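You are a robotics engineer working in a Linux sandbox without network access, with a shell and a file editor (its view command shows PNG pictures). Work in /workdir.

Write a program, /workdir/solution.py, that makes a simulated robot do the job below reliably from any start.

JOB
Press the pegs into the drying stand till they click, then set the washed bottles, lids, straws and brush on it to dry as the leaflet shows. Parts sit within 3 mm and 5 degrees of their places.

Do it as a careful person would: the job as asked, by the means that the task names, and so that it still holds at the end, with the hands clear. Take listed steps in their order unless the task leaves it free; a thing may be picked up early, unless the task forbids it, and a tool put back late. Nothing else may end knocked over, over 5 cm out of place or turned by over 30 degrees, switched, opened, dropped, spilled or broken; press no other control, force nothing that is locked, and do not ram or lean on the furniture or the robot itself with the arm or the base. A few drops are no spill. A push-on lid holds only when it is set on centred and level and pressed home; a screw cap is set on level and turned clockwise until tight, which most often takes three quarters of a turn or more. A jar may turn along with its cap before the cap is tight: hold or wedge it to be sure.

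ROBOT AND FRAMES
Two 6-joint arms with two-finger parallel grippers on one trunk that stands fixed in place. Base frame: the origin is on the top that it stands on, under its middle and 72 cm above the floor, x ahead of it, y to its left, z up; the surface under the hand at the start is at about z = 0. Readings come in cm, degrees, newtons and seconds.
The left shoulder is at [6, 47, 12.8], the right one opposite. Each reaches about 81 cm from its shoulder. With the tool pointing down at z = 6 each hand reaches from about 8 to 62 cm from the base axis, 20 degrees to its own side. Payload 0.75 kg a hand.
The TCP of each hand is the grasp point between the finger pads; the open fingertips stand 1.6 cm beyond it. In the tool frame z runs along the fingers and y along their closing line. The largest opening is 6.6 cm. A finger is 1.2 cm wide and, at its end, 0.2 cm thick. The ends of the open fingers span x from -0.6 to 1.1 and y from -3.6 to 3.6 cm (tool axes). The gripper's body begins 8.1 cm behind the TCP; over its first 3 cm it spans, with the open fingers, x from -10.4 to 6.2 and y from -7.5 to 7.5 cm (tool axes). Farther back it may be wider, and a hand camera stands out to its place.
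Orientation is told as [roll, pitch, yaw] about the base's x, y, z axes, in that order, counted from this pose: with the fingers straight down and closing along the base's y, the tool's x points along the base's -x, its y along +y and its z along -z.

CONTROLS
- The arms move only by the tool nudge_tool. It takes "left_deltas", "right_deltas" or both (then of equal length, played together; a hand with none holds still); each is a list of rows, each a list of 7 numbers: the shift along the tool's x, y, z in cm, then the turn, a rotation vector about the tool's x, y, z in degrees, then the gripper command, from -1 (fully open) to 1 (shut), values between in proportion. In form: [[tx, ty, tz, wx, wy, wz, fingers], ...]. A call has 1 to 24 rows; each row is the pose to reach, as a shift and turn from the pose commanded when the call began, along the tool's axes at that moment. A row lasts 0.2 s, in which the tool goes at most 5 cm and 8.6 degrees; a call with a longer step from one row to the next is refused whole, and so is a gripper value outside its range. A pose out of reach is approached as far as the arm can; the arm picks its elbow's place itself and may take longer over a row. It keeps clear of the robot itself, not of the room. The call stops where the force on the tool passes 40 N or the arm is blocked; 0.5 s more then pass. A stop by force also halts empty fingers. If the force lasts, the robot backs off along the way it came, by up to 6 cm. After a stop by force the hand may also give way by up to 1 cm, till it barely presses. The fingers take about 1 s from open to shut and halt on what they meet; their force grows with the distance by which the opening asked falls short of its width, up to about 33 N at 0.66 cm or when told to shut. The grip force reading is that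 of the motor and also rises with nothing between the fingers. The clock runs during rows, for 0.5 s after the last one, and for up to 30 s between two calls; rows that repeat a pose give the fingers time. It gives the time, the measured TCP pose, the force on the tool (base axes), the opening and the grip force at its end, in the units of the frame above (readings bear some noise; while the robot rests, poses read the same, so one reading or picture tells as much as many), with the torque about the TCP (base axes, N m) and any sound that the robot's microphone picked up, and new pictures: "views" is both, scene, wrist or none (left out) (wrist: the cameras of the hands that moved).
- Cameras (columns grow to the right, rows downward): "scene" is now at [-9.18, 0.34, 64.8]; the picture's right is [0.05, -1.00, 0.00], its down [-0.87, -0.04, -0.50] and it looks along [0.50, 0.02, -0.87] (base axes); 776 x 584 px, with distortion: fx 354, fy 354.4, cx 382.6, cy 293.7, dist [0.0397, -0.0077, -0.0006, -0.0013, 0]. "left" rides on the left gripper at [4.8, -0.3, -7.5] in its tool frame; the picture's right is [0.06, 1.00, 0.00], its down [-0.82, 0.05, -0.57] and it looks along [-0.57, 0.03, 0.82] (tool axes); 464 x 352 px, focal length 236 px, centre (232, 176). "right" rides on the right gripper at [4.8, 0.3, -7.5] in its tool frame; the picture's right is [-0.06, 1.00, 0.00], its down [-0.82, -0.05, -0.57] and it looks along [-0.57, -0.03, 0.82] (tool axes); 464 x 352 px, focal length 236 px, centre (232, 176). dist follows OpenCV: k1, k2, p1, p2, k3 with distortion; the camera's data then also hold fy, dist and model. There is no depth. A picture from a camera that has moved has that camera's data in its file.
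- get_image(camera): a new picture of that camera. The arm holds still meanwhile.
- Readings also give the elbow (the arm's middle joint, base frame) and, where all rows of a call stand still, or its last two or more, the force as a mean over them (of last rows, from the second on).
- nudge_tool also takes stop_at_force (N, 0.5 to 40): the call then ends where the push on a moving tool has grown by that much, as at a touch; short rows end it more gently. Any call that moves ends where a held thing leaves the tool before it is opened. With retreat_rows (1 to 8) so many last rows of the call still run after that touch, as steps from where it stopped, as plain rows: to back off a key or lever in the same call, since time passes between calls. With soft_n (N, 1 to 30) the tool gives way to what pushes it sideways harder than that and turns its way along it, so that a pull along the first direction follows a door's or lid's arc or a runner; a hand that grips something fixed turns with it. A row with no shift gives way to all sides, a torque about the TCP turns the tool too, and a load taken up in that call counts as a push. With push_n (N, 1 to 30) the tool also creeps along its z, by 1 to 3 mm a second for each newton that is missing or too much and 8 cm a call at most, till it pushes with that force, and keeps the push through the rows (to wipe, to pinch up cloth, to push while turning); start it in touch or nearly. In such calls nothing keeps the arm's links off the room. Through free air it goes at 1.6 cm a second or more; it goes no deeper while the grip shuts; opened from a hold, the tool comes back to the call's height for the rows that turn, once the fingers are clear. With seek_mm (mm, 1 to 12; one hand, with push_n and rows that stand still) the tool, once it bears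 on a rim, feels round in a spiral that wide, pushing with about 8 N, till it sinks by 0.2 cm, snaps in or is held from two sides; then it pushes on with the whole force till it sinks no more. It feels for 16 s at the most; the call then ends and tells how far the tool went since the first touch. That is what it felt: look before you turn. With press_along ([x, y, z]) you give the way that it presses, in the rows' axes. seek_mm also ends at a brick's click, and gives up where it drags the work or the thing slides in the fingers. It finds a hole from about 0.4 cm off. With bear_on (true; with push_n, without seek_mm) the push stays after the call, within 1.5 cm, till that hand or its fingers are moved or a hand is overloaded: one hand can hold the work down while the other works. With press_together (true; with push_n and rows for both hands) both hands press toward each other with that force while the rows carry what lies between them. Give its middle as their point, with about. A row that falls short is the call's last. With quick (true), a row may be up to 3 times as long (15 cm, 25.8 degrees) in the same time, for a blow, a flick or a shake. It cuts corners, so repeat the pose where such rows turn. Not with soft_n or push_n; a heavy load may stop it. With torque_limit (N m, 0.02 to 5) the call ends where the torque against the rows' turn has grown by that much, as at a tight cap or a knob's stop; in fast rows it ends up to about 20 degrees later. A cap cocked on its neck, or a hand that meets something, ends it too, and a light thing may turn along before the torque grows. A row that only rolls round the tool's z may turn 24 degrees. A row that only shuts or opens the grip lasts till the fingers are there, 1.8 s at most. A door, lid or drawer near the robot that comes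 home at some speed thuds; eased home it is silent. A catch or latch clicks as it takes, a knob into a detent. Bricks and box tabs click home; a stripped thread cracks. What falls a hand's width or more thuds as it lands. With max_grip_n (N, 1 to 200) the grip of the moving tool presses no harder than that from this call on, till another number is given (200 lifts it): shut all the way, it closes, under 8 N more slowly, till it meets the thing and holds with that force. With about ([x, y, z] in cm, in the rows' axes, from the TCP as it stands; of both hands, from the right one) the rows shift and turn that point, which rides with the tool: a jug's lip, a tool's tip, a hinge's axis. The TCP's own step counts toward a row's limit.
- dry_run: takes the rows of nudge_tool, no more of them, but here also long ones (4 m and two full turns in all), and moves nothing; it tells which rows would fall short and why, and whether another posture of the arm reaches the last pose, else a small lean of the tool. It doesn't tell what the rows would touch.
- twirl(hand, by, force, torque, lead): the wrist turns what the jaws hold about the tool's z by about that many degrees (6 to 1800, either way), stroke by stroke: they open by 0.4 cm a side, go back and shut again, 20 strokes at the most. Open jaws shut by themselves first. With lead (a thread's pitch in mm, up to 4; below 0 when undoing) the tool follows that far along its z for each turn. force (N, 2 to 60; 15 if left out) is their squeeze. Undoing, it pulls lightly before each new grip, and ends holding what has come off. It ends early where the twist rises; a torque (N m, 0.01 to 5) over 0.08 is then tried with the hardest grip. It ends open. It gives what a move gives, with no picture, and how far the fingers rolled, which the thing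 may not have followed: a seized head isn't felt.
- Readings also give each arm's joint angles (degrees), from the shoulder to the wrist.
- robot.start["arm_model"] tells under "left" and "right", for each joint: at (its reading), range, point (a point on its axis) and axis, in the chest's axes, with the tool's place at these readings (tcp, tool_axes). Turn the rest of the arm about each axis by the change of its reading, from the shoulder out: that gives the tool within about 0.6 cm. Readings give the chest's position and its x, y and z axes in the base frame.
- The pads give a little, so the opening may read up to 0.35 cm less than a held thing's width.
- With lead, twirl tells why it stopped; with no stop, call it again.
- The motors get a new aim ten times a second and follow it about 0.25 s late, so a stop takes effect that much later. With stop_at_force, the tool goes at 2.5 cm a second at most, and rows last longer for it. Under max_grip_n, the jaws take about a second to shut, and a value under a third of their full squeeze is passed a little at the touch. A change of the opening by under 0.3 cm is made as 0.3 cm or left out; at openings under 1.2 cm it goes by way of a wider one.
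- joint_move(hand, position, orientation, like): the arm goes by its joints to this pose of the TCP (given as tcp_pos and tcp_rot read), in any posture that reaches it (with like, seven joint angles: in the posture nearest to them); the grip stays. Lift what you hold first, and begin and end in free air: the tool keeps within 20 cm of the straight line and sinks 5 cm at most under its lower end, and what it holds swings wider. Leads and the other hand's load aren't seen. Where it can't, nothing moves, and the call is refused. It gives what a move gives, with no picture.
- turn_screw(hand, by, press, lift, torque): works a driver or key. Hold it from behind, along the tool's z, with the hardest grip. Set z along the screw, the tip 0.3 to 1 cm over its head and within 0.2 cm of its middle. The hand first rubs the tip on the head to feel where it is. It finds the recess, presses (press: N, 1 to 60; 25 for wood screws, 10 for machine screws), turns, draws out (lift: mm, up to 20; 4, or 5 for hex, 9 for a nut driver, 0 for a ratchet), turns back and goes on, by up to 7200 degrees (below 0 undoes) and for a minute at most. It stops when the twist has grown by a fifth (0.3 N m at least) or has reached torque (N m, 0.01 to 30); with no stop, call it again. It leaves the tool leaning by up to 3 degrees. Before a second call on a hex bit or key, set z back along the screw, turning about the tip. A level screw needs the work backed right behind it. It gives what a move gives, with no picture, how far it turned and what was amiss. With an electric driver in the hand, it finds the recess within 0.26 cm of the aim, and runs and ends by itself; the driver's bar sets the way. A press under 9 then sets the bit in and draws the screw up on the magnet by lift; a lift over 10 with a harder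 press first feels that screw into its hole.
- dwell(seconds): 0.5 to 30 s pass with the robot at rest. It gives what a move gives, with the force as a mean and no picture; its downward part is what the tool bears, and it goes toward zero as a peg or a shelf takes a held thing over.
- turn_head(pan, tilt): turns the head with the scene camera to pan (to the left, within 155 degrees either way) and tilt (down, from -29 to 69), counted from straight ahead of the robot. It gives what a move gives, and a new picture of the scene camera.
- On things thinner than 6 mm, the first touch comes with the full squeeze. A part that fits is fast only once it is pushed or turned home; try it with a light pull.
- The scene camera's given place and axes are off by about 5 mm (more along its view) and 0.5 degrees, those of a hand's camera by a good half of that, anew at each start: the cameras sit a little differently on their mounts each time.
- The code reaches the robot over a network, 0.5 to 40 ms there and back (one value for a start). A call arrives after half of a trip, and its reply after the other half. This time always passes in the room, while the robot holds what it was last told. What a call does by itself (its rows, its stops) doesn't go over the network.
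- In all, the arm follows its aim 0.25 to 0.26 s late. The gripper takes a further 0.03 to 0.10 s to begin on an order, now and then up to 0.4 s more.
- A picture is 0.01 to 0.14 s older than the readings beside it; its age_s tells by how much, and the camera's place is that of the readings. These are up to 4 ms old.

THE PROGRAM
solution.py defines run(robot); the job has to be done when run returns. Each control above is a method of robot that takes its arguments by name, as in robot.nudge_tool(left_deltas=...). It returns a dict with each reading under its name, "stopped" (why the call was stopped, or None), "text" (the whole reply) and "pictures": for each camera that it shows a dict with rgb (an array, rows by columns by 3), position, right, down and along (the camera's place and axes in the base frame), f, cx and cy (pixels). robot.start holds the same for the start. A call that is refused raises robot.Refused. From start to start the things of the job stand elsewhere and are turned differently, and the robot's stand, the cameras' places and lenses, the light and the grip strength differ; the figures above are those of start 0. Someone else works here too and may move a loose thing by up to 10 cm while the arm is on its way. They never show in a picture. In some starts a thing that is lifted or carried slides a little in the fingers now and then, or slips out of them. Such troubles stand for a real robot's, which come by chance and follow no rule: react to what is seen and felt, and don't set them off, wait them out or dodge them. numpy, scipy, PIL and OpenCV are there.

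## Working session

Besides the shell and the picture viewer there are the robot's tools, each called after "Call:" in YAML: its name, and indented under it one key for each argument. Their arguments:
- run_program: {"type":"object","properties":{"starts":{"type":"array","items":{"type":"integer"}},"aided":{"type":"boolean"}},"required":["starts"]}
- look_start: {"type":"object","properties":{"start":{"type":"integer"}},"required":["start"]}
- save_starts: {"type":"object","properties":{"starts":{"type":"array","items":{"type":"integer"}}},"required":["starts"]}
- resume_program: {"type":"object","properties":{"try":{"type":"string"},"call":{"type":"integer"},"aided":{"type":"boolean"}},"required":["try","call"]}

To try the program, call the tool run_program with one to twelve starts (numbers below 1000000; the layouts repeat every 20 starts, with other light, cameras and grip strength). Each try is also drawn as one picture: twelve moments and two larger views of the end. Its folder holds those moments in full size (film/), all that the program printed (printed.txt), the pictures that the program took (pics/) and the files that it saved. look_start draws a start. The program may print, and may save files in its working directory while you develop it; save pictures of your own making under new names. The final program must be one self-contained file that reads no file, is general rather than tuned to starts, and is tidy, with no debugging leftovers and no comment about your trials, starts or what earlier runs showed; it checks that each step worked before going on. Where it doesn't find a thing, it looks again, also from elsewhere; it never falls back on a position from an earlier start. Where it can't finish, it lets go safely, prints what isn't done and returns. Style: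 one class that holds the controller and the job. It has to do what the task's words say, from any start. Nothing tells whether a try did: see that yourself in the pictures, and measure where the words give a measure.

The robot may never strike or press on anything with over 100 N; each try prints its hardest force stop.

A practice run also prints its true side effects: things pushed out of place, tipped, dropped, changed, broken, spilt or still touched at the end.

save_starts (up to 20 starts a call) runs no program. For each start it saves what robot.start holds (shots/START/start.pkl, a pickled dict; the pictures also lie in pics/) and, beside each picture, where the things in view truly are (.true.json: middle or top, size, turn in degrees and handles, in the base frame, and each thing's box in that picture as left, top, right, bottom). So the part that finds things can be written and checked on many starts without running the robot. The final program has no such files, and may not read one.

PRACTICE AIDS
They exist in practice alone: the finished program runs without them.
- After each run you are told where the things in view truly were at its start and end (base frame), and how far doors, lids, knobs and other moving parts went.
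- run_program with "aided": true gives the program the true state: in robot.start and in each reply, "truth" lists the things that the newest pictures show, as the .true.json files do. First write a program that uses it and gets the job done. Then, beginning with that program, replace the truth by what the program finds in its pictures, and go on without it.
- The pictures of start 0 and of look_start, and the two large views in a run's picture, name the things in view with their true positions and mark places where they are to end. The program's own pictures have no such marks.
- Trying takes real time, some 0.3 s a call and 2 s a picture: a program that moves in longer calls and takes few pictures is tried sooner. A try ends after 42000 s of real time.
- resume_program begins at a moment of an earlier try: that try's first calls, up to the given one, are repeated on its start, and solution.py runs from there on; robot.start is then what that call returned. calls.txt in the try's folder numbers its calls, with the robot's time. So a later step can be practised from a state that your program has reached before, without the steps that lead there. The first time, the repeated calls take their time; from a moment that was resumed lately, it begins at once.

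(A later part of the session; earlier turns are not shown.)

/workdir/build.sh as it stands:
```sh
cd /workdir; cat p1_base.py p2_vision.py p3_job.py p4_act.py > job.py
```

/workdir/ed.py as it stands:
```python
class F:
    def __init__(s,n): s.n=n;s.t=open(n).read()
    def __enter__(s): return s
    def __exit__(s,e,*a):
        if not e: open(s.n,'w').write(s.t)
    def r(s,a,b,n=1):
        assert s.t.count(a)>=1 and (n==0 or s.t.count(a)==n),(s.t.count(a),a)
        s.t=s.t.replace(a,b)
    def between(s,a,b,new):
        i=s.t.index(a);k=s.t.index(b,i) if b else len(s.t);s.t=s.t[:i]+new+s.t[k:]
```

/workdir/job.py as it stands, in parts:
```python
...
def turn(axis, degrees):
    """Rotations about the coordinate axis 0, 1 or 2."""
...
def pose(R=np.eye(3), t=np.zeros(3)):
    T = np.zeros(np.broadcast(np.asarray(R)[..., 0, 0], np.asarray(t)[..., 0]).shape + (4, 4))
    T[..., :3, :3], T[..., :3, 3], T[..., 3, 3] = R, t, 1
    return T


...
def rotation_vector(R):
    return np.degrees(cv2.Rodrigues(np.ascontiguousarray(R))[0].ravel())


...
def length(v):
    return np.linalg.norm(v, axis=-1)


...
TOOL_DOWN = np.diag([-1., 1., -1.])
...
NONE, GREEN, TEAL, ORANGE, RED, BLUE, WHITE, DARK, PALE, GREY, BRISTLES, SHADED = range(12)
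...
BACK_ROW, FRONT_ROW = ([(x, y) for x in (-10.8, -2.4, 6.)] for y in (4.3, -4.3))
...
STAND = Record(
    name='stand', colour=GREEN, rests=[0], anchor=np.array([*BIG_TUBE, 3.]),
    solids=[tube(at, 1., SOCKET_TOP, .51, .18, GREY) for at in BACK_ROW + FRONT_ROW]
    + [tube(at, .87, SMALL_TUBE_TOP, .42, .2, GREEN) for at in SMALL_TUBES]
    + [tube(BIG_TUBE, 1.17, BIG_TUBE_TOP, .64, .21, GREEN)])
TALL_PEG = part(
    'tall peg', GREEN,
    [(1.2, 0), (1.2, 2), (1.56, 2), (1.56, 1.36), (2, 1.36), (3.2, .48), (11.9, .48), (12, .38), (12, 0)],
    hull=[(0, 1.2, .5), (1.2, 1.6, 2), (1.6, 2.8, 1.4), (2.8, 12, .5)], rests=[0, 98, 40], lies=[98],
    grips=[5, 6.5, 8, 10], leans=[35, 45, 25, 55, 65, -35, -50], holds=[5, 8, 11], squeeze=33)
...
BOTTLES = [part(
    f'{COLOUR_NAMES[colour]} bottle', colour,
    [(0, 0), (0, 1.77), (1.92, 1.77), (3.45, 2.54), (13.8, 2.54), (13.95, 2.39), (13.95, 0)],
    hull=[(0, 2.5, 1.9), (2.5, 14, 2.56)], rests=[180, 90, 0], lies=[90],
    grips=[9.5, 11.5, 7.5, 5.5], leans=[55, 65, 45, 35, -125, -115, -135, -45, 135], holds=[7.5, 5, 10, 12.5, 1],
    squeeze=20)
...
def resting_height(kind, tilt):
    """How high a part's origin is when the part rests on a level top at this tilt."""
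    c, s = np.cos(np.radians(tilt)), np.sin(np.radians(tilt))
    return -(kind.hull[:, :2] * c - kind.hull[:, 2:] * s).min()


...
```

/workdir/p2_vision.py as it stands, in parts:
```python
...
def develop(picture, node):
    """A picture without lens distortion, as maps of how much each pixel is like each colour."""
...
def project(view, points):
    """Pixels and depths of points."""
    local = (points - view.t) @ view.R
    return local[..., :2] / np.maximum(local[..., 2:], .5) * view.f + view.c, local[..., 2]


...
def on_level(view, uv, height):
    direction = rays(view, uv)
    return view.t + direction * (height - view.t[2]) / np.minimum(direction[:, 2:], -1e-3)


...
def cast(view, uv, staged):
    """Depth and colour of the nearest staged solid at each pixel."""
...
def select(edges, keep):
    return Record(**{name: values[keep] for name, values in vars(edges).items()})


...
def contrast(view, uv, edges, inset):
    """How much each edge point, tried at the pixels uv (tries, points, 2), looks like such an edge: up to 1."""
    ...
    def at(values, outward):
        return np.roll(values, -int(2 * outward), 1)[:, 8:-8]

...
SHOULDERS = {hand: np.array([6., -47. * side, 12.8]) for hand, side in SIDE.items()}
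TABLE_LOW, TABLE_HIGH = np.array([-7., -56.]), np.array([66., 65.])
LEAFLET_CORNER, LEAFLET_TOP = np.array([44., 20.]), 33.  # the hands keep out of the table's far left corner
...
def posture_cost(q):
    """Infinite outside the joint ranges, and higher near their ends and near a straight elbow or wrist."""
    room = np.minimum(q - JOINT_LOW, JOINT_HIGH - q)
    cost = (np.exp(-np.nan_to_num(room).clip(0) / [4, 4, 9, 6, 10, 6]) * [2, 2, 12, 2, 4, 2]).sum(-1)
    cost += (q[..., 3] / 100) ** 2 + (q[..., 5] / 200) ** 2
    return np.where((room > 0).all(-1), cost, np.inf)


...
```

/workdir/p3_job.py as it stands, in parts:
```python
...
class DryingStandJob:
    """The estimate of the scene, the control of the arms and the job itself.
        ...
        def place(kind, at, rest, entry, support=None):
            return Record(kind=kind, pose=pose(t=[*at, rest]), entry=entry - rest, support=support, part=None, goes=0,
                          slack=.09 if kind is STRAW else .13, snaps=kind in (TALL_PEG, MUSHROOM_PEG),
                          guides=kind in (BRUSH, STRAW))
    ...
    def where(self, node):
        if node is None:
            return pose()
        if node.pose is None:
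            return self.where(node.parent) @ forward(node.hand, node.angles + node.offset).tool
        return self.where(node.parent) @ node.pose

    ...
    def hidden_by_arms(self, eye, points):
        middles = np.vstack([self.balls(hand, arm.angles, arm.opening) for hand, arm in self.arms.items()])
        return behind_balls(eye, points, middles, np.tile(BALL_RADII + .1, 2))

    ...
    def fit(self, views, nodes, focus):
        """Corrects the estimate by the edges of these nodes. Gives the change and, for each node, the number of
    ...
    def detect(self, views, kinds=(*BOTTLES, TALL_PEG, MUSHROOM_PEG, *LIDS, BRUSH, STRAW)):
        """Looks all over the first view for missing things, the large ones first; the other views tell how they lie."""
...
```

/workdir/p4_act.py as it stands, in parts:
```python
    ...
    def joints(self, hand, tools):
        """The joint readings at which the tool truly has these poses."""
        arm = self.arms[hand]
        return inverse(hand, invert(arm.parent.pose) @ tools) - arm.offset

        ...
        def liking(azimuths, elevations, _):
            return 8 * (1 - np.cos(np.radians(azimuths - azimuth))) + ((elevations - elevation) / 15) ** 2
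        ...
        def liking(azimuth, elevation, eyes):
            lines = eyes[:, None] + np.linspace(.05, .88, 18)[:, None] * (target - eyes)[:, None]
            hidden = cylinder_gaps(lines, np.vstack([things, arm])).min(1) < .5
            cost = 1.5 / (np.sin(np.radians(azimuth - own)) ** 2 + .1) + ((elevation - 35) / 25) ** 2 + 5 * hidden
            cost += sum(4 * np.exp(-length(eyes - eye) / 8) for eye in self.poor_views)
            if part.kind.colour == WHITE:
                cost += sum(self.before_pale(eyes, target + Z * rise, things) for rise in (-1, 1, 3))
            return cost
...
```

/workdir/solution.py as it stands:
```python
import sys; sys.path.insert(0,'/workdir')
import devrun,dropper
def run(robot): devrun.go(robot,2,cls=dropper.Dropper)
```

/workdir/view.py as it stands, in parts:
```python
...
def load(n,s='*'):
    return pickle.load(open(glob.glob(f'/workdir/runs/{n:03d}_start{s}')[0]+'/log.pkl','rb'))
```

```bash
cd /workdir; cp job.py job_pre_tidy.py; python3 - <<'E'
from ed import F
with F('p2_vision.py') as f:
    f.r("    like[PALE] = like[WHITE] = like[SHADED] = ((.34 - saturation) / .12 + .5).clip(0, 1) * ((value - 50) / 20).clip(0, 1)\n",
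        "    like[WHITE] = ((.34 - saturation) / .12 + .5).clip(0, 1) * ((value - 50) / 20).clip(0, 1)\n    like[PALE] = like[SHADED] = like[WHITE]\n")
    f.r("    edges = Record(points=points, normals=normals, colour=np.full(len(points), colour), owner=np.full(len(points), owner))\n",
        "    edges = Record(points=points, normals=normals, colour=np.full(len(points), colour),\n                   owner=np.full(len(points), owner))\n")
    f.r("            falls, gate = falls * np.sign(ratio), at(like, -1.5) * ((np.maximum(ratio, -.7 * ratio) - .04) / .1).clip(0, 1)\n",
        "            falls = falls * np.sign(ratio)\n            gate = at(like, -1.5) * ((np.maximum(ratio, -.7 * ratio) - .04) / .1).clip(0, 1)\n")
    f.r("            spots = on_level(view, pixels, anchor[2] + (0 if kind is STAND else resting_height(kind, tilt) + .5)) - anchor\n",
        "            height = 0 if kind is STAND else resting_height(kind, tilt) + .5\n            spots = on_level(view, pixels, anchor[2] + height) - anchor\n")
with F('p3_job.py') as f:
    f.r("            vars(arm).update(hand=hand, offset=np.zeros(6), angles=None, grip=-1., load=None, close=False, way=np.ones(6))\n",
        "            vars(arm).update(hand=hand, offset=np.zeros(6), angles=None, way=np.ones(6), grip=-1., load=None,\n                             close=False)  # close: its fingers are at a part\n")
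    f.r("        bottles = [place(kind, at, seat + 1.56, seat + TALL_PEG.top, peg) for kind, at, peg in zip(BOTTLES, BACK_ROW, tall)]\n",
        "        top = seat + TALL_PEG.top\n        bottles = [place(kind, at, seat + 1.56, top, peg) for kind, at, peg in zip(BOTTLES, BACK_ROW, tall)]\n")
    f.r("            tool = pose(turn(2, yaw) @ turn(1, pitch) @ turn(0, roll) @ TOOL_DOWN, reply[hand + '_tcp_pos'] - SHOULDERS[hand])\n",
        "            R = turn(2, yaw) @ turn(1, pitch) @ turn(0, roll) @ TOOL_DOWN\n            tool = pose(R, reply[hand + '_tcp_pos'] - SHOULDERS[hand])\n")
    f.r("        for pixels, count in ((1e3, int(min(12 * spread[0] * spread[1], 5000)) + 300), (3, 600), (1.5, 400), (.7, 400), (.4, 300)):\n",
        "        moving = [(view, edges, project(view, edges.points)[0], edges.motion @ (root @ ways.T))\n                  for view, edges in groups]\n        first = int(min(12 * spread[0] * spread[1], 5000)) + 300\n        for pixels, count in ((1e3, first), (3, 600), (1.5, 400), (.7, 400), (.4, 300)):\n")
    f.r("""            score = sum(contrast(view, project(view, edges.points)[0] + np.tensordot(tries, edges.motion @ (root @ ways.T), (1, 2)),
                                 edges, 2.2).sum(1) for view, edges in groups)
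""","""            score = sum(contrast(view, uv + np.tensordot(tries, shifts, (1, 2)), edges, 2.2).sum(1)
                        for view, edges, uv, shifts in moving)
""")
    f.r("""        return {node.number: ((owner == node.number).sum(), good[owner == node.number].sum() / max((owner == node.number).sum(), 1))
                for node in nodes}
""","""        hits = {node.number: good[owner == node.number] for node in nodes}
        return {number: (len(found), found.sum() / max(len(found), 1)) for number, found in hits.items()}
""")
    f.r("        saved = [(node, name, getattr(node, name)) for node in self.nodes for name in ('pose', 'offset') if hasattr(node, name)]\n",
        "        saved = [(node, name, value) for node in self.nodes for name, value in vars(node).items()\n                 if name in ('pose', 'offset')]\n")
    f.r("        keep = ((spots[:, :2] > TABLE_LOW) & (spots[:, :2] < TABLE_HIGH)).all(1) & (spots[:, :2] < LEAFLET_CORNER + (0 if colour == WHITE else 2)).any(1)\n",
        "        keep = ((spots[:, :2] > TABLE_LOW) & (spots[:, :2] < TABLE_HIGH)).all(1)\n        keep &= (spots[:, :2] < LEAFLET_CORNER + (0 if colour == WHITE else 2)).any(1)\n")
    f.r("            edges = select(edges, (cast(view, uv, view.staged)[0] > depth - 1) & ~self.hidden_by_arms(view.t, edges.points))\n",
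        "            in_front = cast(view, uv, view.staged)[0] > depth - 1\n            edges = select(edges, in_front & ~self.hidden_by_arms(view.t, edges.points))\n")
    f.r("                best = max((guess for patch in patches for guess in guesses[patch]), key=lambda guess: guess.score, default=None)\n",
        "                best = max((guess for patch in patches for guess in guesses[patch]),\n                           key=lambda guess: guess.score, default=None)\n")
with F('p4_act.py') as f:
    f.r("        angles = np.degrees([np.arctan2(R[2, 1], R[2, 2]), -np.arcsin(R[2, 0].clip(-1, 1)), np.arctan2(R[1, 0], R[0, 0])])\n",
        "        angles = np.degrees([np.arctan2(R[2, 1], R[2, 2]), -np.arcsin(R[2, 0].clip(-1, 1)),\n                             np.arctan2(R[1, 0], R[0, 0])])\n")
    f.between("        twist = np.radians(rotation_vector(start[:3, :3].T @ tool[:3, :3]))","        hops = abs(np.diff(",
"""        shift, twist = tool[:3, 3] - start[:3, 3], np.radians(rotation_vector(start[:3, :3].T @ tool[:3, :3]))
        shares = np.linspace(0, 1, int(length(shift) / step + 8 * length(twist)) + 2)[1:]
        tools = [pose(start[:3, :3] @ cv2.Rodrigues(twist * share)[0], start[:3, 3] + share * shift)
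                 for share in shares]
        path = self.joints(hand, np.array(tools))
""")
    f.r("        cost = posture_cost(postures) + liking(azimuth, elevation, eyes) + length(postures - self.arms[hand].angles) / 300\n",
        "        cost = posture_cost(postures) + liking(azimuth, elevation, eyes)\n        cost += length(postures - self.arms[hand].angles) / 300\n")
    f.r("        cost[(tools[..., 2, 2] > -.2) | (abs(tools[..., 2, 1]) > .55) | ~(abs(postures - postures[0]).max((0, 3)) < 70)] = np.inf\n",
        "        smooth = abs(postures - postures[0]).max((0, 3)) < 70\n        cost[(tools[..., 2, 2] > -.2) | (abs(tools[..., 2, 1]) > .55) | ~smooth] = np.inf\n")
    f.r("            plans += [Record(hand=hand, cost=cost[i] + .3 * i, pick=tool, put=tool, goal=place) for i, tool in enumerate(tools)]\n",
        "            plans += [Record(hand=hand, cost=cost[i] + .3 * i, pick=tool, put=tool, goal=place)\n                      for i, tool in enumerate(tools)]\n")
E
sh build.sh; awk 'length>120{print NR": "length}' job.py; head -20 dbg.py; cat > t23.py <<'E'
import sys,importlib,pickle,numpy as np
out=[]
for name in ('job_pre_tidy','job'):
    m=importlib.import_module(name)
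    st=pickle.load(open('shots/3/start.pkl','rb'))
    j=m.DryingStandJob(m.Record(start=st))
    views={n:m.develop(p,j.cameras[n]) for n,p in st['pictures'].items()}
    for h,a in j.arms.items(): j.fit([views[h]],[a],[a])
    j.detect([views['scene']],[m.STAND]);j.detect(list(views[k] for k in('scene','left','right')))
    out.append(np.array([j.where(b) for b in [j.stand]+j.parts]));print(sum(b.found for b in j.parts))
print(abs(out[0]-out[1]).max())
E
python3 t23.py
```

```text
import json,time,pickle,glob
from job import *
import view as V
np.set_printoptions(precision=2,suppress=True,linewidth=170)
def overlay(j,view,k=1,nodes=None):
    e=j.expected_edges(view,nodes or j.known());im=cv2.resize(view.rgb,None,fx=k,fy=k,interpolation=cv2.INTER_CUBIC)
    if not len(e.points): return im
    off,ok=find_edges(view,e,np.full(len(e.points),3.))
    for p,o,g in zip(project(view,e.points)[0],off,ok):
        cv2.circle(im,tuple(int(v*16) for v in (p+.5)*k-.5),14,(0,0,255) if g and abs(o)<1 else (255,0,255) if g else (255,255,0),-1,shift=4)
    return im
def middle(j,b):
    return carry(j.where(b),(Z*(b.kind.hull[:,1].max()/2 if b.kind is not STAND else 2.4))[None])[0]
KEY={'stand':'stand','tall peg':'tall','mushroom peg':'mush','brush':'brush','straw':'straw'}
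def same(b,name):
    n=b.kind.name
    return KEY[n] in name if n in KEY else (n.split()[0] in name and ('lid' in name)==('lid' in n))
def compare(j,things):
    out=[]
    for t in things:
15
15
0.0
```

```bash
cd /workdir; cp job.py solution.py; cp job.py job_027.py
```

```text
(no output)
```

Call:
run_program:
  starts: [400,401,402,403,404,405,406,407,408,409,410,411]

```text
start 400: the program ran to its end; ended at 1478 s after 677 calls; force stops 0; side effects: none; picture: runs/027_start400/film.png
truly, at the start (base frame, cm): drying stand base middle [24.2, 2.9, 2.4], turned -98.0 degrees; teal open bottle middle [39.7, 25.5, 7.4], turned -1.0 degrees; teal bottle lid middle [32.0, 33.9, 2.1], turned -1.0 degrees; thick straw middle [20.2, 34.0, 1.8], turned -1.0 degrees; orange open bottle middle [40.0, 41.9, 7.4], turned -1.0 degrees; orange bottle lid middle [31.9, 25.7, 2.1], turned -1.0 degrees; thick straw middle [23.4, 34.0, 1.8], turned -1.0 degrees; red open bottle middle [39.8, 33.7, 7.4], turned -1.0 degrees; red bottle lid middle [32.2, 42.1, 2.1], turned -1.0 degrees; thick straw middle [26.6, 33.9, 1.8], turned -1.0 degrees; small brush middle [21.5, -31.6, 2.5], turned 86.0 degrees; tall peg middle [38.2, -25.1, 6.6], turned -3.0 degrees; mushroom peg middle [29.7, -24.7, 3.7], turned -3.0 degrees; tall peg middle [37.8, -32.6, 6.6], turned -3.0 degrees; mushroom peg middle [29.3, -32.1, 3.7], turned -3.0 degrees; tall peg middle [37.4, -40.1, 6.6], turned -3.0 degrees
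truly, at the end (base frame, cm): drying stand base middle [24.0, 2.7, 2.4], turned -98.0 degrees; teal open bottle middle [29.8, 12.7, 9.7], turned -60.0 degrees; teal bottle lid middle [21.5, 14.0, 7.1], turned -84.0 degrees; thick straw middle [19.8, -9.2, 7.8], turned -34.0 degrees; orange open bottle middle [28.6, 4.5, 9.7], turned 34.0 degrees; orange bottle lid middle [20.1, 5.7, 7.1], turned 77.0 degrees; thick straw middle [23.1, -9.6, 7.8], turned -9.0 degrees; red open bottle middle [27.4, -3.9, 9.6], turned -1.0 degrees; red bottle lid middle [19.0, -2.5, 7.1], turned -133.0 degrees; thick straw middle [16.4, -8.7, 7.8], turned -69.0 degrees; small brush middle [27.7, -10.2, 10.1], turned 165.0 degrees; tall peg middle [29.8, 12.8, 7.1], turned 88.0 degrees; tall peg middle [28.6, 4.5, 7.1], turned 89.0 degrees; mushroom peg middle [20.1, 5.7, 4.1], turned 114.0 degrees; tall peg middle [27.5, -3.8, 7.0], turned 70.0 degrees; mushroom peg middle [19.0, -2.6, 4.1], turned 106.0 degrees

start 401: the program ran to its end; ended at 1463 s after 702 calls; force stops 0; side effects: none; picture: runs/027_start401/film.png
truly, at the start (base frame, cm): drying stand base middle [25.9, -0.2, 2.4], turned -89.0 degrees; teal open bottle middle [39.6, 23.3, 7.4], turned 0.0 degrees; teal bottle lid middle [31.8, 31.5, 2.1], turned 0.0 degrees; thick straw middle [19.9, 31.5, 1.8], turned 0.0 degrees; orange open bottle middle [39.6, 39.7, 7.4], turned 0.0 degrees; orange bottle lid middle [31.8, 23.3, 2.1], turned 0.0 degrees; thick straw middle [23.1, 31.5, 1.8], turned 0.0 degrees; red open bottle middle [39.6, 31.5, 7.4], turned 0.0 degrees; red bottle lid middle [31.8, 39.7, 2.1], turned 0.0 degrees; thick straw middle [26.3, 31.5, 1.8], turned 0.0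 degrees; small brush middle [21.7, -34.7, 2.5], turned 95.0 degrees; tall peg middle [37.2, -25.7, 6.6], turned 6.0 degrees; mushroom peg middle [28.7, -26.6, 3.7], turned 6.0 degrees; tall peg middle [38.0, -33.2, 6.6], turned 6.0 degrees; mushroom peg middle [29.5, -34.1, 3.7], turned 6.0 degrees; tall peg middle [38.8, -40.6, 6.6], turned 6.0 degrees
truly, at the end (base frame, cm): drying stand base middle [25.8, -0.3, 2.4], turned -89.0 degrees; teal open bottle middle [30.1, 10.5, 9.7], turned 39.0 degrees; teal bottle lid middle [21.3, 10.3, 7.1], turned -77.0 degrees; thick straw middle [20.0, -12.9, 7.8], turned -42.0 degrees; orange open bottle middle [30.1, 2.2, 9.7], turned 41.0 degrees; orange bottle lid middle [21.5, 1.9, 7.1], turned 74.0 degrees; thick straw middle [23.5, -12.8, 7.8], turned -19.0 degrees; red open bottle middle [30.3, -6.3, 9.6], turned -38.0 degrees; red bottle lid middle [21.7, -6.4, 7.1], turned -142.0 degrees; thick straw middle [26.9, -12.7, 7.8], turned -35.0 degrees; small brush middle [31.5, -12.6, 10.1], turned 147.0 degrees; tall peg middle [30.0, 10.6, 7.1], turned 140.0 degrees; tall peg middle [30.1, 2.2, 7.1], turned -170.0 degrees; mushroom peg middle [21.5, 2.0, 4.1], turned -73.0 degrees; tall peg middle [30.2, -6.2, 7.0], turned 41.0 degrees; mushroom peg middle [21.7, -6.4, 4.1], turned -71.0 degrees

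start 402: the program ran to its end; ended at 1512 s after 714 calls; force stops 0; side effects: none; picture: runs/027_start402/film.png
truly, at the start (base frame, cm): drying stand base middle [26.1, 0.7, 2.4], turned -97.0 degrees; teal open bottle middle [39.8, 23.1, 7.4], turned 0.0 degrees; teal bottle lid middle [31.9, 31.3, 2.1], turned 0.0 degrees; thick straw middle [20.1, 31.2, 1.8], turned 0.0 degrees; orange open bottle middle [39.7, 39.5, 7.4], turned 0.0 degrees; orange bottle lid middle [32.0, 23.1, 2.1], turned 0.0 degrees; thick straw middle [23.3, 31.3, 1.8], turned 0.0 degrees; red open bottle middle [39.7, 31.3, 7.4], turned 0.0 degrees; red bottle lid middle [31.9, 39.5, 2.1], turned 0.0 degrees; thick straw middle [26.5, 31.3, 1.8], turned 0.0 degrees; small brush middle [21.1, -38.4, 2.5], turned 102.0 degrees; tall peg middle [35.3, -27.5, 6.6], turned 13.0 degrees; mushroom peg middle [27.0, -29.5, 3.7], turned 13.0 degrees; tall peg middle [37.0, -34.8, 6.6], turned 13.0 degrees; mushroom peg middle [28.7, -36.8, 3.7], turned 13.0 degrees; tall peg middle [38.7, -42.1, 6.6], turned 13.0 degrees
truly, at the end (base frame, cm): drying stand base middle [26.0, 0.5, 2.4], turned -97.0 degrees; teal open bottle middle [31.7, 10.6, 9.7], turned -97.0 degrees; teal bottle lid middle [23.0, 11.6, 7.1], turned -74.0 degrees; thick straw middle [18.7, -11.2, 7.8], turned -40.0 degrees; orange open bottle middle [30.6, 2.3, 9.7], turned 41.0 degrees; orange bottle lid middle [22.0, 3.4, 7.1], turned 72.0 degrees; thick straw middle [22.1, -11.6, 7.8], turned -34.0 degrees; red open bottle middle [29.6, -5.9, 9.6], turned -9.0 degrees; red bottle lid middle [21.1, -5.1, 7.1], turned -146.0 degrees; thick straw middle [25.5, -12.0, 7.8], turned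 -33.0 degrees; small brush middle [29.9, -12.5, 10.1], turned 156.0 degrees; tall peg middle [31.6, 10.7, 7.1], turned 157.0 degrees; tall peg middle [30.6, 2.4, 7.1], turned -158.0 degrees; mushroom peg middle [22.1, 3.3, 4.1], turned -83.0 degrees; tall peg middle [29.6, -6.0, 7.0], turned 46.0 degrees; mushroom peg middle [21.1, -5.0, 4.2], turned -104.0 degrees

start 403: the program ran to its end; ended at 1506 s after 701 calls; force stops 0; side effects: none; picture: runs/027_start403/film.png
truly, at the start (base frame, cm): drying stand base middle [23.9, -1.0, 2.4], turned -83.0 degrees; teal open bottle middle [39.4, 23.8, 7.4], turned 1.0 degrees; teal bottle lid middle [31.5, 31.9, 2.1], turned 1.0 degrees; thick straw middle [19.6, 31.8, 1.8], turned 1.0 degrees; orange open bottle middle [39.2, 40.2, 7.4], turned 1.0 degrees; orange bottle lid middle [31.6, 23.7, 2.1], turned 1.0 degrees; thick straw middle [22.8, 31.8, 1.8], turned 1.0 degrees; red open bottle middle [39.3, 32.0, 7.4], turned 1.0 degrees; red bottle lid middle [31.4, 40.1, 2.1], turned 1.0 degrees; thick straw middle [26.0, 31.9, 1.8], turned 1.0 degrees; small brush middle [19.2, -38.4, 2.5], turned 103.0 degrees; tall peg middle [33.2, -27.3, 6.6], turned 14.0 degrees; mushroom peg middle [24.9, -29.4, 3.7], turned 14.0 degrees; tall peg middle [35.0, -34.5, 6.6], turned 14.0 degrees; mushroom peg middle [26.8, -36.6, 3.7], turned 14.0 degrees; tall peg middle [36.9, -41.8, 6.6], turned 14.0 degrees
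truly, at the end (base frame, cm): drying stand base middle [23.7, -1.2, 2.4], turned -83.0 degrees; teal open bottle middle [26.7, 9.9, 9.6], turned -69.0 degrees; teal bottle lid middle [18.0, 9.0, 7.1], turned -88.0 degrees; thick straw middle [19.4, -14.3, 7.8], turned -37.0 degrees; orange open bottle middle [27.6, 1.7, 9.6], turned 43.0 degrees; orange bottle lid middle [19.2, 0.5, 7.1], turned 78.0 degrees; thick straw middle [22.7, -13.9, 7.8], turned -23.0 degrees; red open bottle middle [28.8, -6.7, 9.7], turned 14.0 degrees; red bottle lid middle [20.2, -7.8, 7.1], turned -132.0 degrees; thick straw middle [26.1, -13.4, 7.8], turned -36.0 degrees; small brush middle [30.7, -12.9, 10.1], turned 128.0 degrees; tall peg middle [26.6, 10.0, 7.0], turned 115.0 degrees; tall peg middle [27.7, 1.7, 7.0], turned 100.0 degrees; mushroom peg middle [19.2, 0.6, 4.1], turned 123.0 degrees; tall peg middle [28.8, -6.6, 7.1], turned 107.0 degrees; mushroom peg middle [20.3, -7.8, 4.1], turned 134.0 degrees

start 404: the program ran to its end; ended at 1443 s after 682 calls; force stops 0; side effects: none; picture: runs/027_start404/film.png
truly, at the start (base frame, cm): drying stand base middle [25.5, -1.5, 2.4], turned -88.0 degrees; teal open bottle middle [39.6, 23.3, 7.4], turned 0.0 degrees; teal bottle lid middle [31.8, 31.5, 2.1], turned 0.0 degrees; thick straw middle [19.9, 31.5, 1.8], turned 0.0 degrees; orange open bottle middle [39.6, 39.7, 7.4], turned 0.0 degrees; orange bottle lid middle [31.8, 23.3, 2.1], turned 0.0 degrees; thick straw middle [23.1, 31.5, 1.8], turned 0.0 degrees; red open bottle middle [39.6, 31.5, 7.4], turned 0.0 degrees; red bottle lid middle [31.8, 39.7, 2.1], turned 0.0 degrees; thick straw middle [26.3, 31.5, 1.8], turned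 0.0 degrees; small brush middle [21.2, -34.2, 2.5], turned 86.0 degrees; tall peg middle [37.9, -27.9, 6.6], turned -3.0 degrees; mushroom peg middle [29.4, -27.4, 3.7], turned -3.0 degrees; tall peg middle [37.5, -35.3, 6.6], turned -3.0 degrees; mushroom peg middle [29.0, -34.9, 3.7], turned -3.0 degrees; tall peg middle [37.1, -42.8, 6.6], turned -3.0 degrees
truly, at the end (base frame, cm): drying stand base middle [25.6, -1.5, 2.4], turned -88.0 degrees; teal open bottle middle [29.6, 9.4, 9.6], turned 25.0 degrees; teal bottle lid middle [21.0, 9.1, 7.1], turned -90.0 degrees; thick straw middle [20.0, -14.1, 7.8], turned -35.0 degrees; orange open bottle middle [29.9, 0.9, 9.7], turned 41.0 degrees; orange bottle lid middle [21.3, 0.8, 7.1], turned 83.0 degrees; thick straw middle [23.4, -14.0, 7.8], turned -24.0 degrees; red open bottle middle [30.1, -7.4, 9.6], turned 2.0 degrees; red bottle lid middle [21.4, -7.6, 7.1], turned -81.0 degrees; thick straw middle [26.8, -13.9, 7.8], turned -48.0 degrees; small brush middle [31.4, -13.7, 10.1], turned 147.0 degrees; tall peg middle [29.6, 9.4, 7.0], turned 165.0 degrees; tall peg middle [29.8, 1.0, 7.1], turned -170.0 degrees; mushroom peg middle [21.2, 0.8, 4.1], turned -101.0 degrees; tall peg middle [30.1, -7.4, 7.0], turned 34.0 degrees; mushroom peg middle [21.5, -7.6, 4.1], turned -116.0 degrees
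Setback: the red lid is not seen where it should be

start 405: the program ran to its end; ended at 1468 s after 697 calls; force stops 0; side effects: none; picture: runs/027_start405/film.png
truly, at the start (base frame, cm): drying stand base middle [26.2, -0.1, 2.4], turned -86.0 degrees; teal open bottle middle [39.0, 25.4, 7.4], turned -4.0 degrees; teal bottle lid middle [31.9, 34.1, 2.1], turned -4.0 degrees; thick straw middle [20.0, 35.1, 1.8], turned -4.0 degrees; orange open bottle middle [40.3, 41.7, 7.4], turned -4.0 degrees; orange bottle lid middle [31.2, 26.0, 2.1], turned -4.0 degrees; thick straw middle [23.2, 34.8, 1.8], turned -4.0 degrees; red open bottle middle [39.6, 33.6, 7.4], turned -4.0 degrees; red bottle lid middle [32.5, 42.3, 2.1], turned -4.0 degrees; thick straw middle [26.4, 34.6, 1.8], turned -4.0 degrees; small brush middle [21.5, -37.7, 2.5], turned 98.0 degrees; tall peg middle [36.5, -27.9, 6.6], turned 9.0 degrees; mushroom peg middle [28.1, -29.2, 3.7], turned 9.0 degrees; tall peg middle [37.6, -35.3, 6.6], turned 9.0 degrees; mushroom peg middle [29.2, -36.7, 3.7], turned 9.0 degrees; tall peg middle [38.8, -42.7, 6.6], turned 9.0 degrees
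truly, at the end (base frame, cm): drying stand base middle [26.2, -0.1, 2.4], turned -86.0 degrees; teal open bottle middle [29.7, 10.9, 9.7], turned 58.0 degrees; teal bottle lid middle [21.2, 10.3, 7.1], turned -101.0 degrees; thick straw middle [21.1, -13.0, 7.8], turned -25.0 degrees; orange open bottle middle [30.3, 2.5, 9.7], turned 41.0 degrees; orange bottle lid middle [21.7, 2.0, 7.1], turned -91.0 degrees; thick straw middle [24.5, -12.7, 7.8], turned -17.0 degrees; red open bottle middle [30.9, -5.8, 9.6], turned 4.0 degrees; red bottle lid middle [22.3, -6.5, 7.1], turned -146.0 degrees; thick straw middle [27.9, -12.5, 7.8], turned -8.0 degrees; small brush middle [32.5, -12.0, 10.1], turned 136.0 degrees; tall peg middle [29.7, 11.0, 7.1], turned 121.0 degrees; tall peg middle [30.3, 2.6, 7.1], turned -154.0 degrees; mushroom peg middle [21.7, 2.0, 4.1], turned -83.0 degrees; tall peg middle [30.9, -5.8, 7.0], turned 39.0 degrees; mushroom peg middle [22.4, -6.4, 4.2], turned -90.0 degrees

start 406: the program ran to its end; ended at 1425 s after 657 calls; force stops 0; side effects: none; picture: runs/027_start406/film.png
truly, at the start (base frame, cm): drying stand base middle [24.4, -0.3, 2.4], turned -81.0 degrees; teal open bottle middle [39.6, 23.3, 7.4], turned 0.0 degrees; teal bottle lid middle [31.8, 31.5, 2.1], turned 0.0 degrees; thick straw middle [19.9, 31.5, 1.8], turned 0.0 degrees; orange open bottle middle [39.6, 39.7, 7.4], turned 0.0 degrees; orange bottle lid middle [31.8, 23.3, 2.1], turned 0.0 degrees; thick straw middle [23.1, 31.5, 1.8], turned 0.0 degrees; red open bottle middle [39.6, 31.5, 7.4], turned 0.0 degrees; red bottle lid middle [31.8, 39.7, 2.1], turned 0.0 degrees; thick straw middle [26.3, 31.5, 1.8], turned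 0.0 degrees; small brush middle [22.2, -30.8, 2.5], turned 88.0 degrees; tall peg middle [38.6, -23.7, 6.6], turned -1.0 degrees; mushroom peg middle [30.1, -23.6, 3.7], turned -1.0 degrees; tall peg middle [38.5, -31.2, 6.6], turned -1.0 degrees; mushroom peg middle [30.0, -31.1, 3.7], turned -1.0 degrees; tall peg middle [38.4, -38.7, 6.6], turned -1.0 degrees
truly, at the end (base frame, cm): drying stand base middle [24.3, -0.4, 2.4], turned -81.0 degrees; teal open bottle middle [27.0, 10.8, 9.7], turned -68.0 degrees; teal bottle lid middle [18.6, 9.6, 7.1], turned -77.0 degrees; thick straw middle [20.3, -13.6, 7.8], turned -28.0 degrees; orange open bottle middle [28.2, 2.6, 9.7], turned 41.0 degrees; orange bottle lid middle [19.8, 1.3, 7.1], turned 81.0 degrees; thick straw middle [23.6, -13.1, 7.8], turned -16.0 degrees; red open bottle middle [29.4, -5.7, 9.7], turned -8.0 degrees; red bottle lid middle [20.8, -6.9, 7.1], turned -145.0 degrees; thick straw middle [27.0, -12.6, 7.8], turned -45.0 degrees; small brush middle [31.6, -11.8, 10.1], turned 127.0 degrees; tall peg middle [27.0, 10.9, 7.1], turned 134.0 degrees; tall peg middle [28.2, 2.6, 7.1], turned 180.0 degrees; mushroom peg middle [19.7, 1.3, 4.1], turned -106.0 degrees; tall peg middle [29.5, -5.7, 7.1], turned 20.0 degrees; mushroom peg middle [21.0, -7.0, 4.1], turned -108.0 degrees

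start 407: the program ran to its end; ended at 1470 s after 690 calls; force stops 0; side effects: none; picture: runs/027_start407/film.png
truly, at the start (base frame, cm): drying stand base middle [26.5, 1.0, 2.4], turned -94.0 degrees; teal open bottle middle [39.7, 28.1, 7.4], turned 1.0 degrees; teal bottle lid middle [31.7, 36.1, 2.1], turned 1.0 degrees; thick straw middle [19.8, 35.9, 1.8], turned 1.0 degrees; orange open bottle middle [39.3, 44.5, 7.4], turned 1.0 degrees; orange bottle lid middle [31.9, 27.9, 2.1], turned 1.0 degrees; thick straw middle [23.0, 35.9, 1.8], turned 1.0 degrees; red open bottle middle [39.5, 36.3, 7.4], turned 1.0 degrees; red bottle lid middle [31.5, 44.3, 2.1], turned 1.0 degrees; thick straw middle [26.2, 36.0, 1.8], turned 1.0 degrees; small brush middle [20.4, -35.7, 2.5], turned 96.0 degrees; tall peg middle [35.6, -26.3, 6.6], turned 7.0 degrees; mushroom peg middle [27.2, -27.4, 3.7], turned 7.0 degrees; tall peg middle [36.6, -33.8, 6.6], turned 7.0 degrees; mushroom peg middle [28.1, -34.8, 3.7], turned 7.0 degrees; tall peg middle [37.5, -41.2, 6.6], turned 7.0 degrees
truly, at the end (base frame, cm): drying stand base middle [26.3, 0.9, 2.4], turned -94.0 degrees; teal open bottle middle [31.3, 11.3, 9.6], turned -57.0 degrees; teal bottle lid middle [22.8, 12.0, 7.1], turned -85.0 degrees; thick straw middle [22.9, -11.3, 7.8], turned -18.0 degrees; orange open bottle middle [30.7, 3.1, 9.6], turned -52.0 degrees; orange bottle lid middle [22.2, 3.6, 7.1], turned -85.0 degrees; thick straw middle [26.4, -11.5, 7.8], turned -3.0 degrees; red open bottle middle [30.4, -5.4, 9.7], turned -27.0 degrees; red bottle lid middle [21.7, -4.8, 7.1], turned 62.0 degrees; thick straw middle [19.5, -11.1, 7.8], turned -31.0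 degrees; small brush middle [30.9, -11.8, 10.1], turned -111.0 degrees; tall peg middle [31.3, 11.4, 7.0], turned 117.0 degrees; tall peg middle [30.8, 3.1, 7.0], turned 90.0 degrees; mushroom peg middle [22.2, 3.6, 4.1], turned 125.0 degrees; tall peg middle [30.2, -5.3, 7.1], turned 83.0 degrees; mushroom peg middle [21.7, -4.8, 4.1], turned 120.0 degrees

start 408: the program ran to its end; ended at 1448 s after 681 calls; force stops 0; side effects: none; picture: runs/027_start408/film.png
truly, at the start (base frame, cm): drying stand base middle [25.6, 0.5, 2.4], turned -92.0 degrees; teal open bottle middle [40.1, 25.9, 7.4], turned 3.0 degrees; teal bottle lid middle [31.9, 33.7, 2.1], turned 3.0 degrees; thick straw middle [20.0, 33.1, 1.8], turned 3.0 degrees; orange open bottle middle [39.2, 42.3, 7.4], turned 3.0 degrees; orange bottle lid middle [32.3, 25.5, 2.1], turned 3.0 degrees; thick straw middle [23.2, 33.2, 1.8], turned 3.0 degrees; red open bottle middle [39.7, 34.1, 7.4], turned 3.0 degrees; red bottle lid middle [31.5, 41.9, 2.1], turned 3.0 degrees; thick straw middle [26.4, 33.4, 1.8], turned 3.0 degrees; small brush middle [20.9, -36.5, 2.5], turned 106.0 degrees; tall peg middle [34.3, -24.6, 6.6], turned 17.0 degrees; mushroom peg middle [26.2, -27.2, 3.7], turned 17.0 degrees; tall peg middle [36.5, -31.8, 6.6], turned 17.0 degrees; mushroom peg middle [28.4, -34.3, 3.7], turned 17.0 degrees; tall peg middle [38.7, -39.0, 6.6], turned 17.0 degrees
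truly, at the end (base frame, cm): drying stand base middle [25.3, 0.2, 2.4], turned -92.0 degrees; teal open bottle middle [30.0, 10.7, 9.7], turned -94.0 degrees; teal bottle lid middle [21.4, 11.1, 7.1], turned -85.0 degrees; thick straw middle [22.3, -12.2, 7.8], turned -25.0 degrees; orange open bottle middle [29.8, 2.3, 9.7], turned 25.0 degrees; orange bottle lid middle [21.3, 2.7, 7.1], turned -93.0 degrees; thick straw middle [25.7, -12.3, 7.8], turned -9.0 degrees; red open bottle middle [29.4, -6.0, 9.6], turned -18.0 degrees; red bottle lid middle [20.8, -5.7, 7.1], turned -151.0 degrees; thick straw middle [18.9, -12.0, 7.8], turned -40.0 degrees; small brush middle [30.4, -12.4, 10.1], turned 150.0 degrees; tall peg middle [30.0, 10.8, 7.1], turned 99.0 degrees; tall peg middle [29.7, 2.4, 7.1], turned 83.0 degrees; mushroom peg middle [21.1, 2.7, 4.1], turned 127.0 degrees; tall peg middle [29.4, -6.0, 7.0], turned 104.0 degrees; mushroom peg middle [20.8, -5.7, 4.1], turned 125.0 degrees

start 409: the program ran to its end; ended at 1587 s after 749 calls; force stops 0; side effects: none; picture: runs/027_start409/film.png
truly, at the start (base frame, cm): drying stand base middle [26.5, -0.7, 2.4], turned -90.0 degrees; teal open bottle middle [39.6, 23.3, 7.4], turned 0.0 degrees; teal bottle lid middle [31.8, 31.5, 2.1], turned 0.0 degrees; thick straw middle [19.9, 31.5, 1.8], turned 0.0 degrees; orange open bottle middle [39.6, 39.7, 7.4], turned 0.0 degrees; orange bottle lid middle [31.8, 23.3, 2.1], turned 0.0 degrees; thick straw middle [23.1, 31.5, 1.8], turned 0.0 degrees; red open bottle middle [39.6, 31.5, 7.4], turned 0.0 degrees; red bottle lid middle [31.8, 39.7, 2.1], turned 0.0 degrees; thick straw middle [26.3, 31.5, 1.8], turned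 0.0 degrees; small brush middle [22.3, -33.1, 2.5], turned 82.0 degrees; tall peg middle [39.4, -27.7, 6.6], turned -7.0 degrees; mushroom peg middle [31.0, -26.7, 3.7], turned -7.0 degrees; tall peg middle [38.5, -35.1, 6.6], turned -7.0 degrees; mushroom peg middle [30.1, -34.1, 3.7], turned -7.0 degrees; tall peg middle [37.6, -42.6, 6.6], turned -7.0 degrees
truly, at the end (base frame, cm): drying stand base middle [26.3, -1.0, 2.4], turned -90.0 degrees; teal open bottle middle [30.6, 9.7, 9.7], turned 19.0 degrees; teal bottle lid middle [22.0, 9.7, 7.1], turned -93.0 degrees; thick straw middle [20.4, -13.5, 7.8], turned -34.0 degrees; orange open bottle middle [30.6, 1.4, 9.7], turned 31.0 degrees; orange bottle lid middle [22.0, 1.3, 7.1], turned 75.0 degrees; thick straw middle [23.8, -13.5, 7.8], turned 102.0 degrees; red open bottle middle [30.6, -7.1, 9.7], turned -12.0 degrees; red bottle lid middle [22.1, -7.0, 7.1], turned -146.0 degrees; thick straw middle [27.2, -13.4, 7.8], turned 23.0 degrees; small brush middle [31.8, -13.4, 10.1], turned 117.0 degrees; tall peg middle [30.5, 9.8, 7.1], turned 136.0 degrees; tall peg middle [30.6, 1.4, 7.1], turned 179.0 degrees; mushroom peg middle [22.0, 1.3, 4.1], turned -101.0 degrees; tall peg middle [30.6, -7.0, 7.1], turned 9.0 degrees; mushroom peg middle [22.0, -7.1, 4.1], turned -113.0 degrees

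start 410: the program ran to its end; ended at 1391 s after 659 calls; force stops 0; side effects: none; picture: runs/027_start410/film.png
truly, at the start (base frame, cm): drying stand base middle [24.3, 0.0, 2.4], turned -92.0 degrees; teal open bottle middle [39.6, 23.3, 7.4], turned 0.0 degrees; teal bottle lid middle [31.8, 31.5, 2.1], turned 0.0 degrees; thick straw middle [19.9, 31.5, 1.8], turned 0.0 degrees; orange open bottle middle [39.6, 39.7, 7.4], turned 0.0 degrees; orange bottle lid middle [31.8, 23.3, 2.1], turned 0.0 degrees; thick straw middle [23.1, 31.5, 1.8], turned 0.0 degrees; red open bottle middle [39.6, 31.5, 7.4], turned 0.0 degrees; red bottle lid middle [31.8, 39.7, 2.1], turned 0.0 degrees; thick straw middle [26.3, 31.5, 1.8], turned 0.0 degrees; small brush middle [20.5, -37.4, 2.5], turned 97.0 degrees; tall peg middle [35.6, -27.8, 6.6], turned 8.0 degrees; mushroom peg middle [27.2, -29.0, 3.7], turned 8.0 degrees; tall peg middle [36.6, -35.2, 6.6], turned 8.0 degrees; mushroom peg middle [28.2, -36.4, 3.7], turned 8.0 degrees; tall peg middle [37.7, -42.6, 6.6], turned 8.0 degrees
truly, at the end (base frame, cm): drying stand base middle [24.3, -0.1, 2.4], turned -92.0 degrees; teal open bottle middle [28.9, 10.5, 9.6], turned 41.0 degrees; teal bottle lid middle [20.3, 10.8, 7.1], turned -91.0 degrees; thick straw middle [21.2, -12.4, 7.8], turned -34.0 degrees; orange open bottle middle [28.7, 2.2, 9.7], turned 17.0 degrees; orange bottle lid middle [20.1, 2.4, 7.1], turned 84.0 degrees; thick straw middle [24.7, -12.5, 7.8], turned -2.0 degrees; red open bottle middle [28.4, -6.1, 9.6], turned -3.0 degrees; red bottle lid middle [19.7, -5.9, 7.1], turned -140.0 degrees; thick straw middle [17.8, -12.3, 7.8], turned -65.0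 degrees; small brush middle [29.2, -12.7, 10.1], turned 142.0 degrees; tall peg middle [28.9, 10.6, 7.0], turned 103.0 degrees; tall peg middle [28.6, 2.2, 7.1], turned 90.0 degrees; mushroom peg middle [20.1, 2.5, 4.1], turned -69.0 degrees; tall peg middle [28.4, -6.2, 7.0], turned 86.0 degrees; mushroom peg middle [19.8, -5.9, 4.1], turned -89.0 degrees

start 411: the program ran to its end; ended at 1415 s after 666 calls; force stops 0; side effects: none; picture: runs/027_start411/film.png
truly, at the start (base frame, cm): drying stand base middle [26.2, -0.6, 2.4], turned -96.0 degrees; teal open bottle middle [39.6, 23.3, 7.4], turned 0.0 degrees; teal bottle lid middle [31.8, 31.5, 2.1], turned 0.0 degrees; thick straw middle [19.9, 31.5, 1.8], turned 0.0 degrees; orange open bottle middle [39.6, 39.7, 7.4], turned 0.0 degrees; orange bottle lid middle [31.8, 23.3, 2.1], turned 0.0 degrees; thick straw middle [23.1, 31.5, 1.8], turned 0.0 degrees; red open bottle middle [39.6, 31.5, 7.4], turned 0.0 degrees; red bottle lid middle [31.8, 39.7, 2.1], turned 0.0 degrees; thick straw middle [26.3, 31.5, 1.8], turned 0.0 degrees; small brush middle [19.3, -37.2, 2.5], turned 100.0 degrees; tall peg middle [33.9, -26.8, 6.6], turned 11.0 degrees; mushroom peg middle [25.6, -28.4, 3.7], turned 11.0 degrees; tall peg middle [35.4, -34.2, 6.6], turned 11.0 degrees; mushroom peg middle [27.0, -35.8, 3.7], turned 11.0 degrees; tall peg middle [36.8, -41.5, 6.6], turned 11.0 degrees
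truly, at the end (base frame, cm): drying stand base middle [26.1, -0.7, 2.4], turned -96.0 degrees; teal open bottle middle [31.6, 9.6, 9.6], turned 10.0 degrees; teal bottle lid middle [22.9, 10.4, 7.1], turned -85.0 degrees; thick straw middle [18.9, -12.5, 7.8], turned -37.0 degrees; orange open bottle middle [30.6, 1.4, 9.6], turned 43.0 degrees; orange bottle lid middle [22.2, 2.1, 7.1], turned -58.0 degrees; thick straw middle [22.3, -12.8, 7.8], turned -22.0 degrees; red open bottle middle [29.8, -7.1, 9.6], turned -2.0 degrees; red bottle lid middle [21.2, -6.2, 7.1], turned -154.0 degrees; thick straw middle [25.7, -13.1, 7.8], turned -11.0 degrees; small brush middle [30.3, -13.6, 10.1], turned 165.0 degrees; tall peg middle [31.5, 9.6, 7.0], turned 144.0 degrees; tall peg middle [30.6, 1.3, 7.0], turned -161.0 degrees; mushroom peg middle [22.1, 2.1, 4.1], turned -97.0 degrees; tall peg middle [29.8, -7.1, 7.0], turned 35.0 degrees; mushroom peg middle [21.2, -6.3, 4.1], turned -100.0 degrees
```

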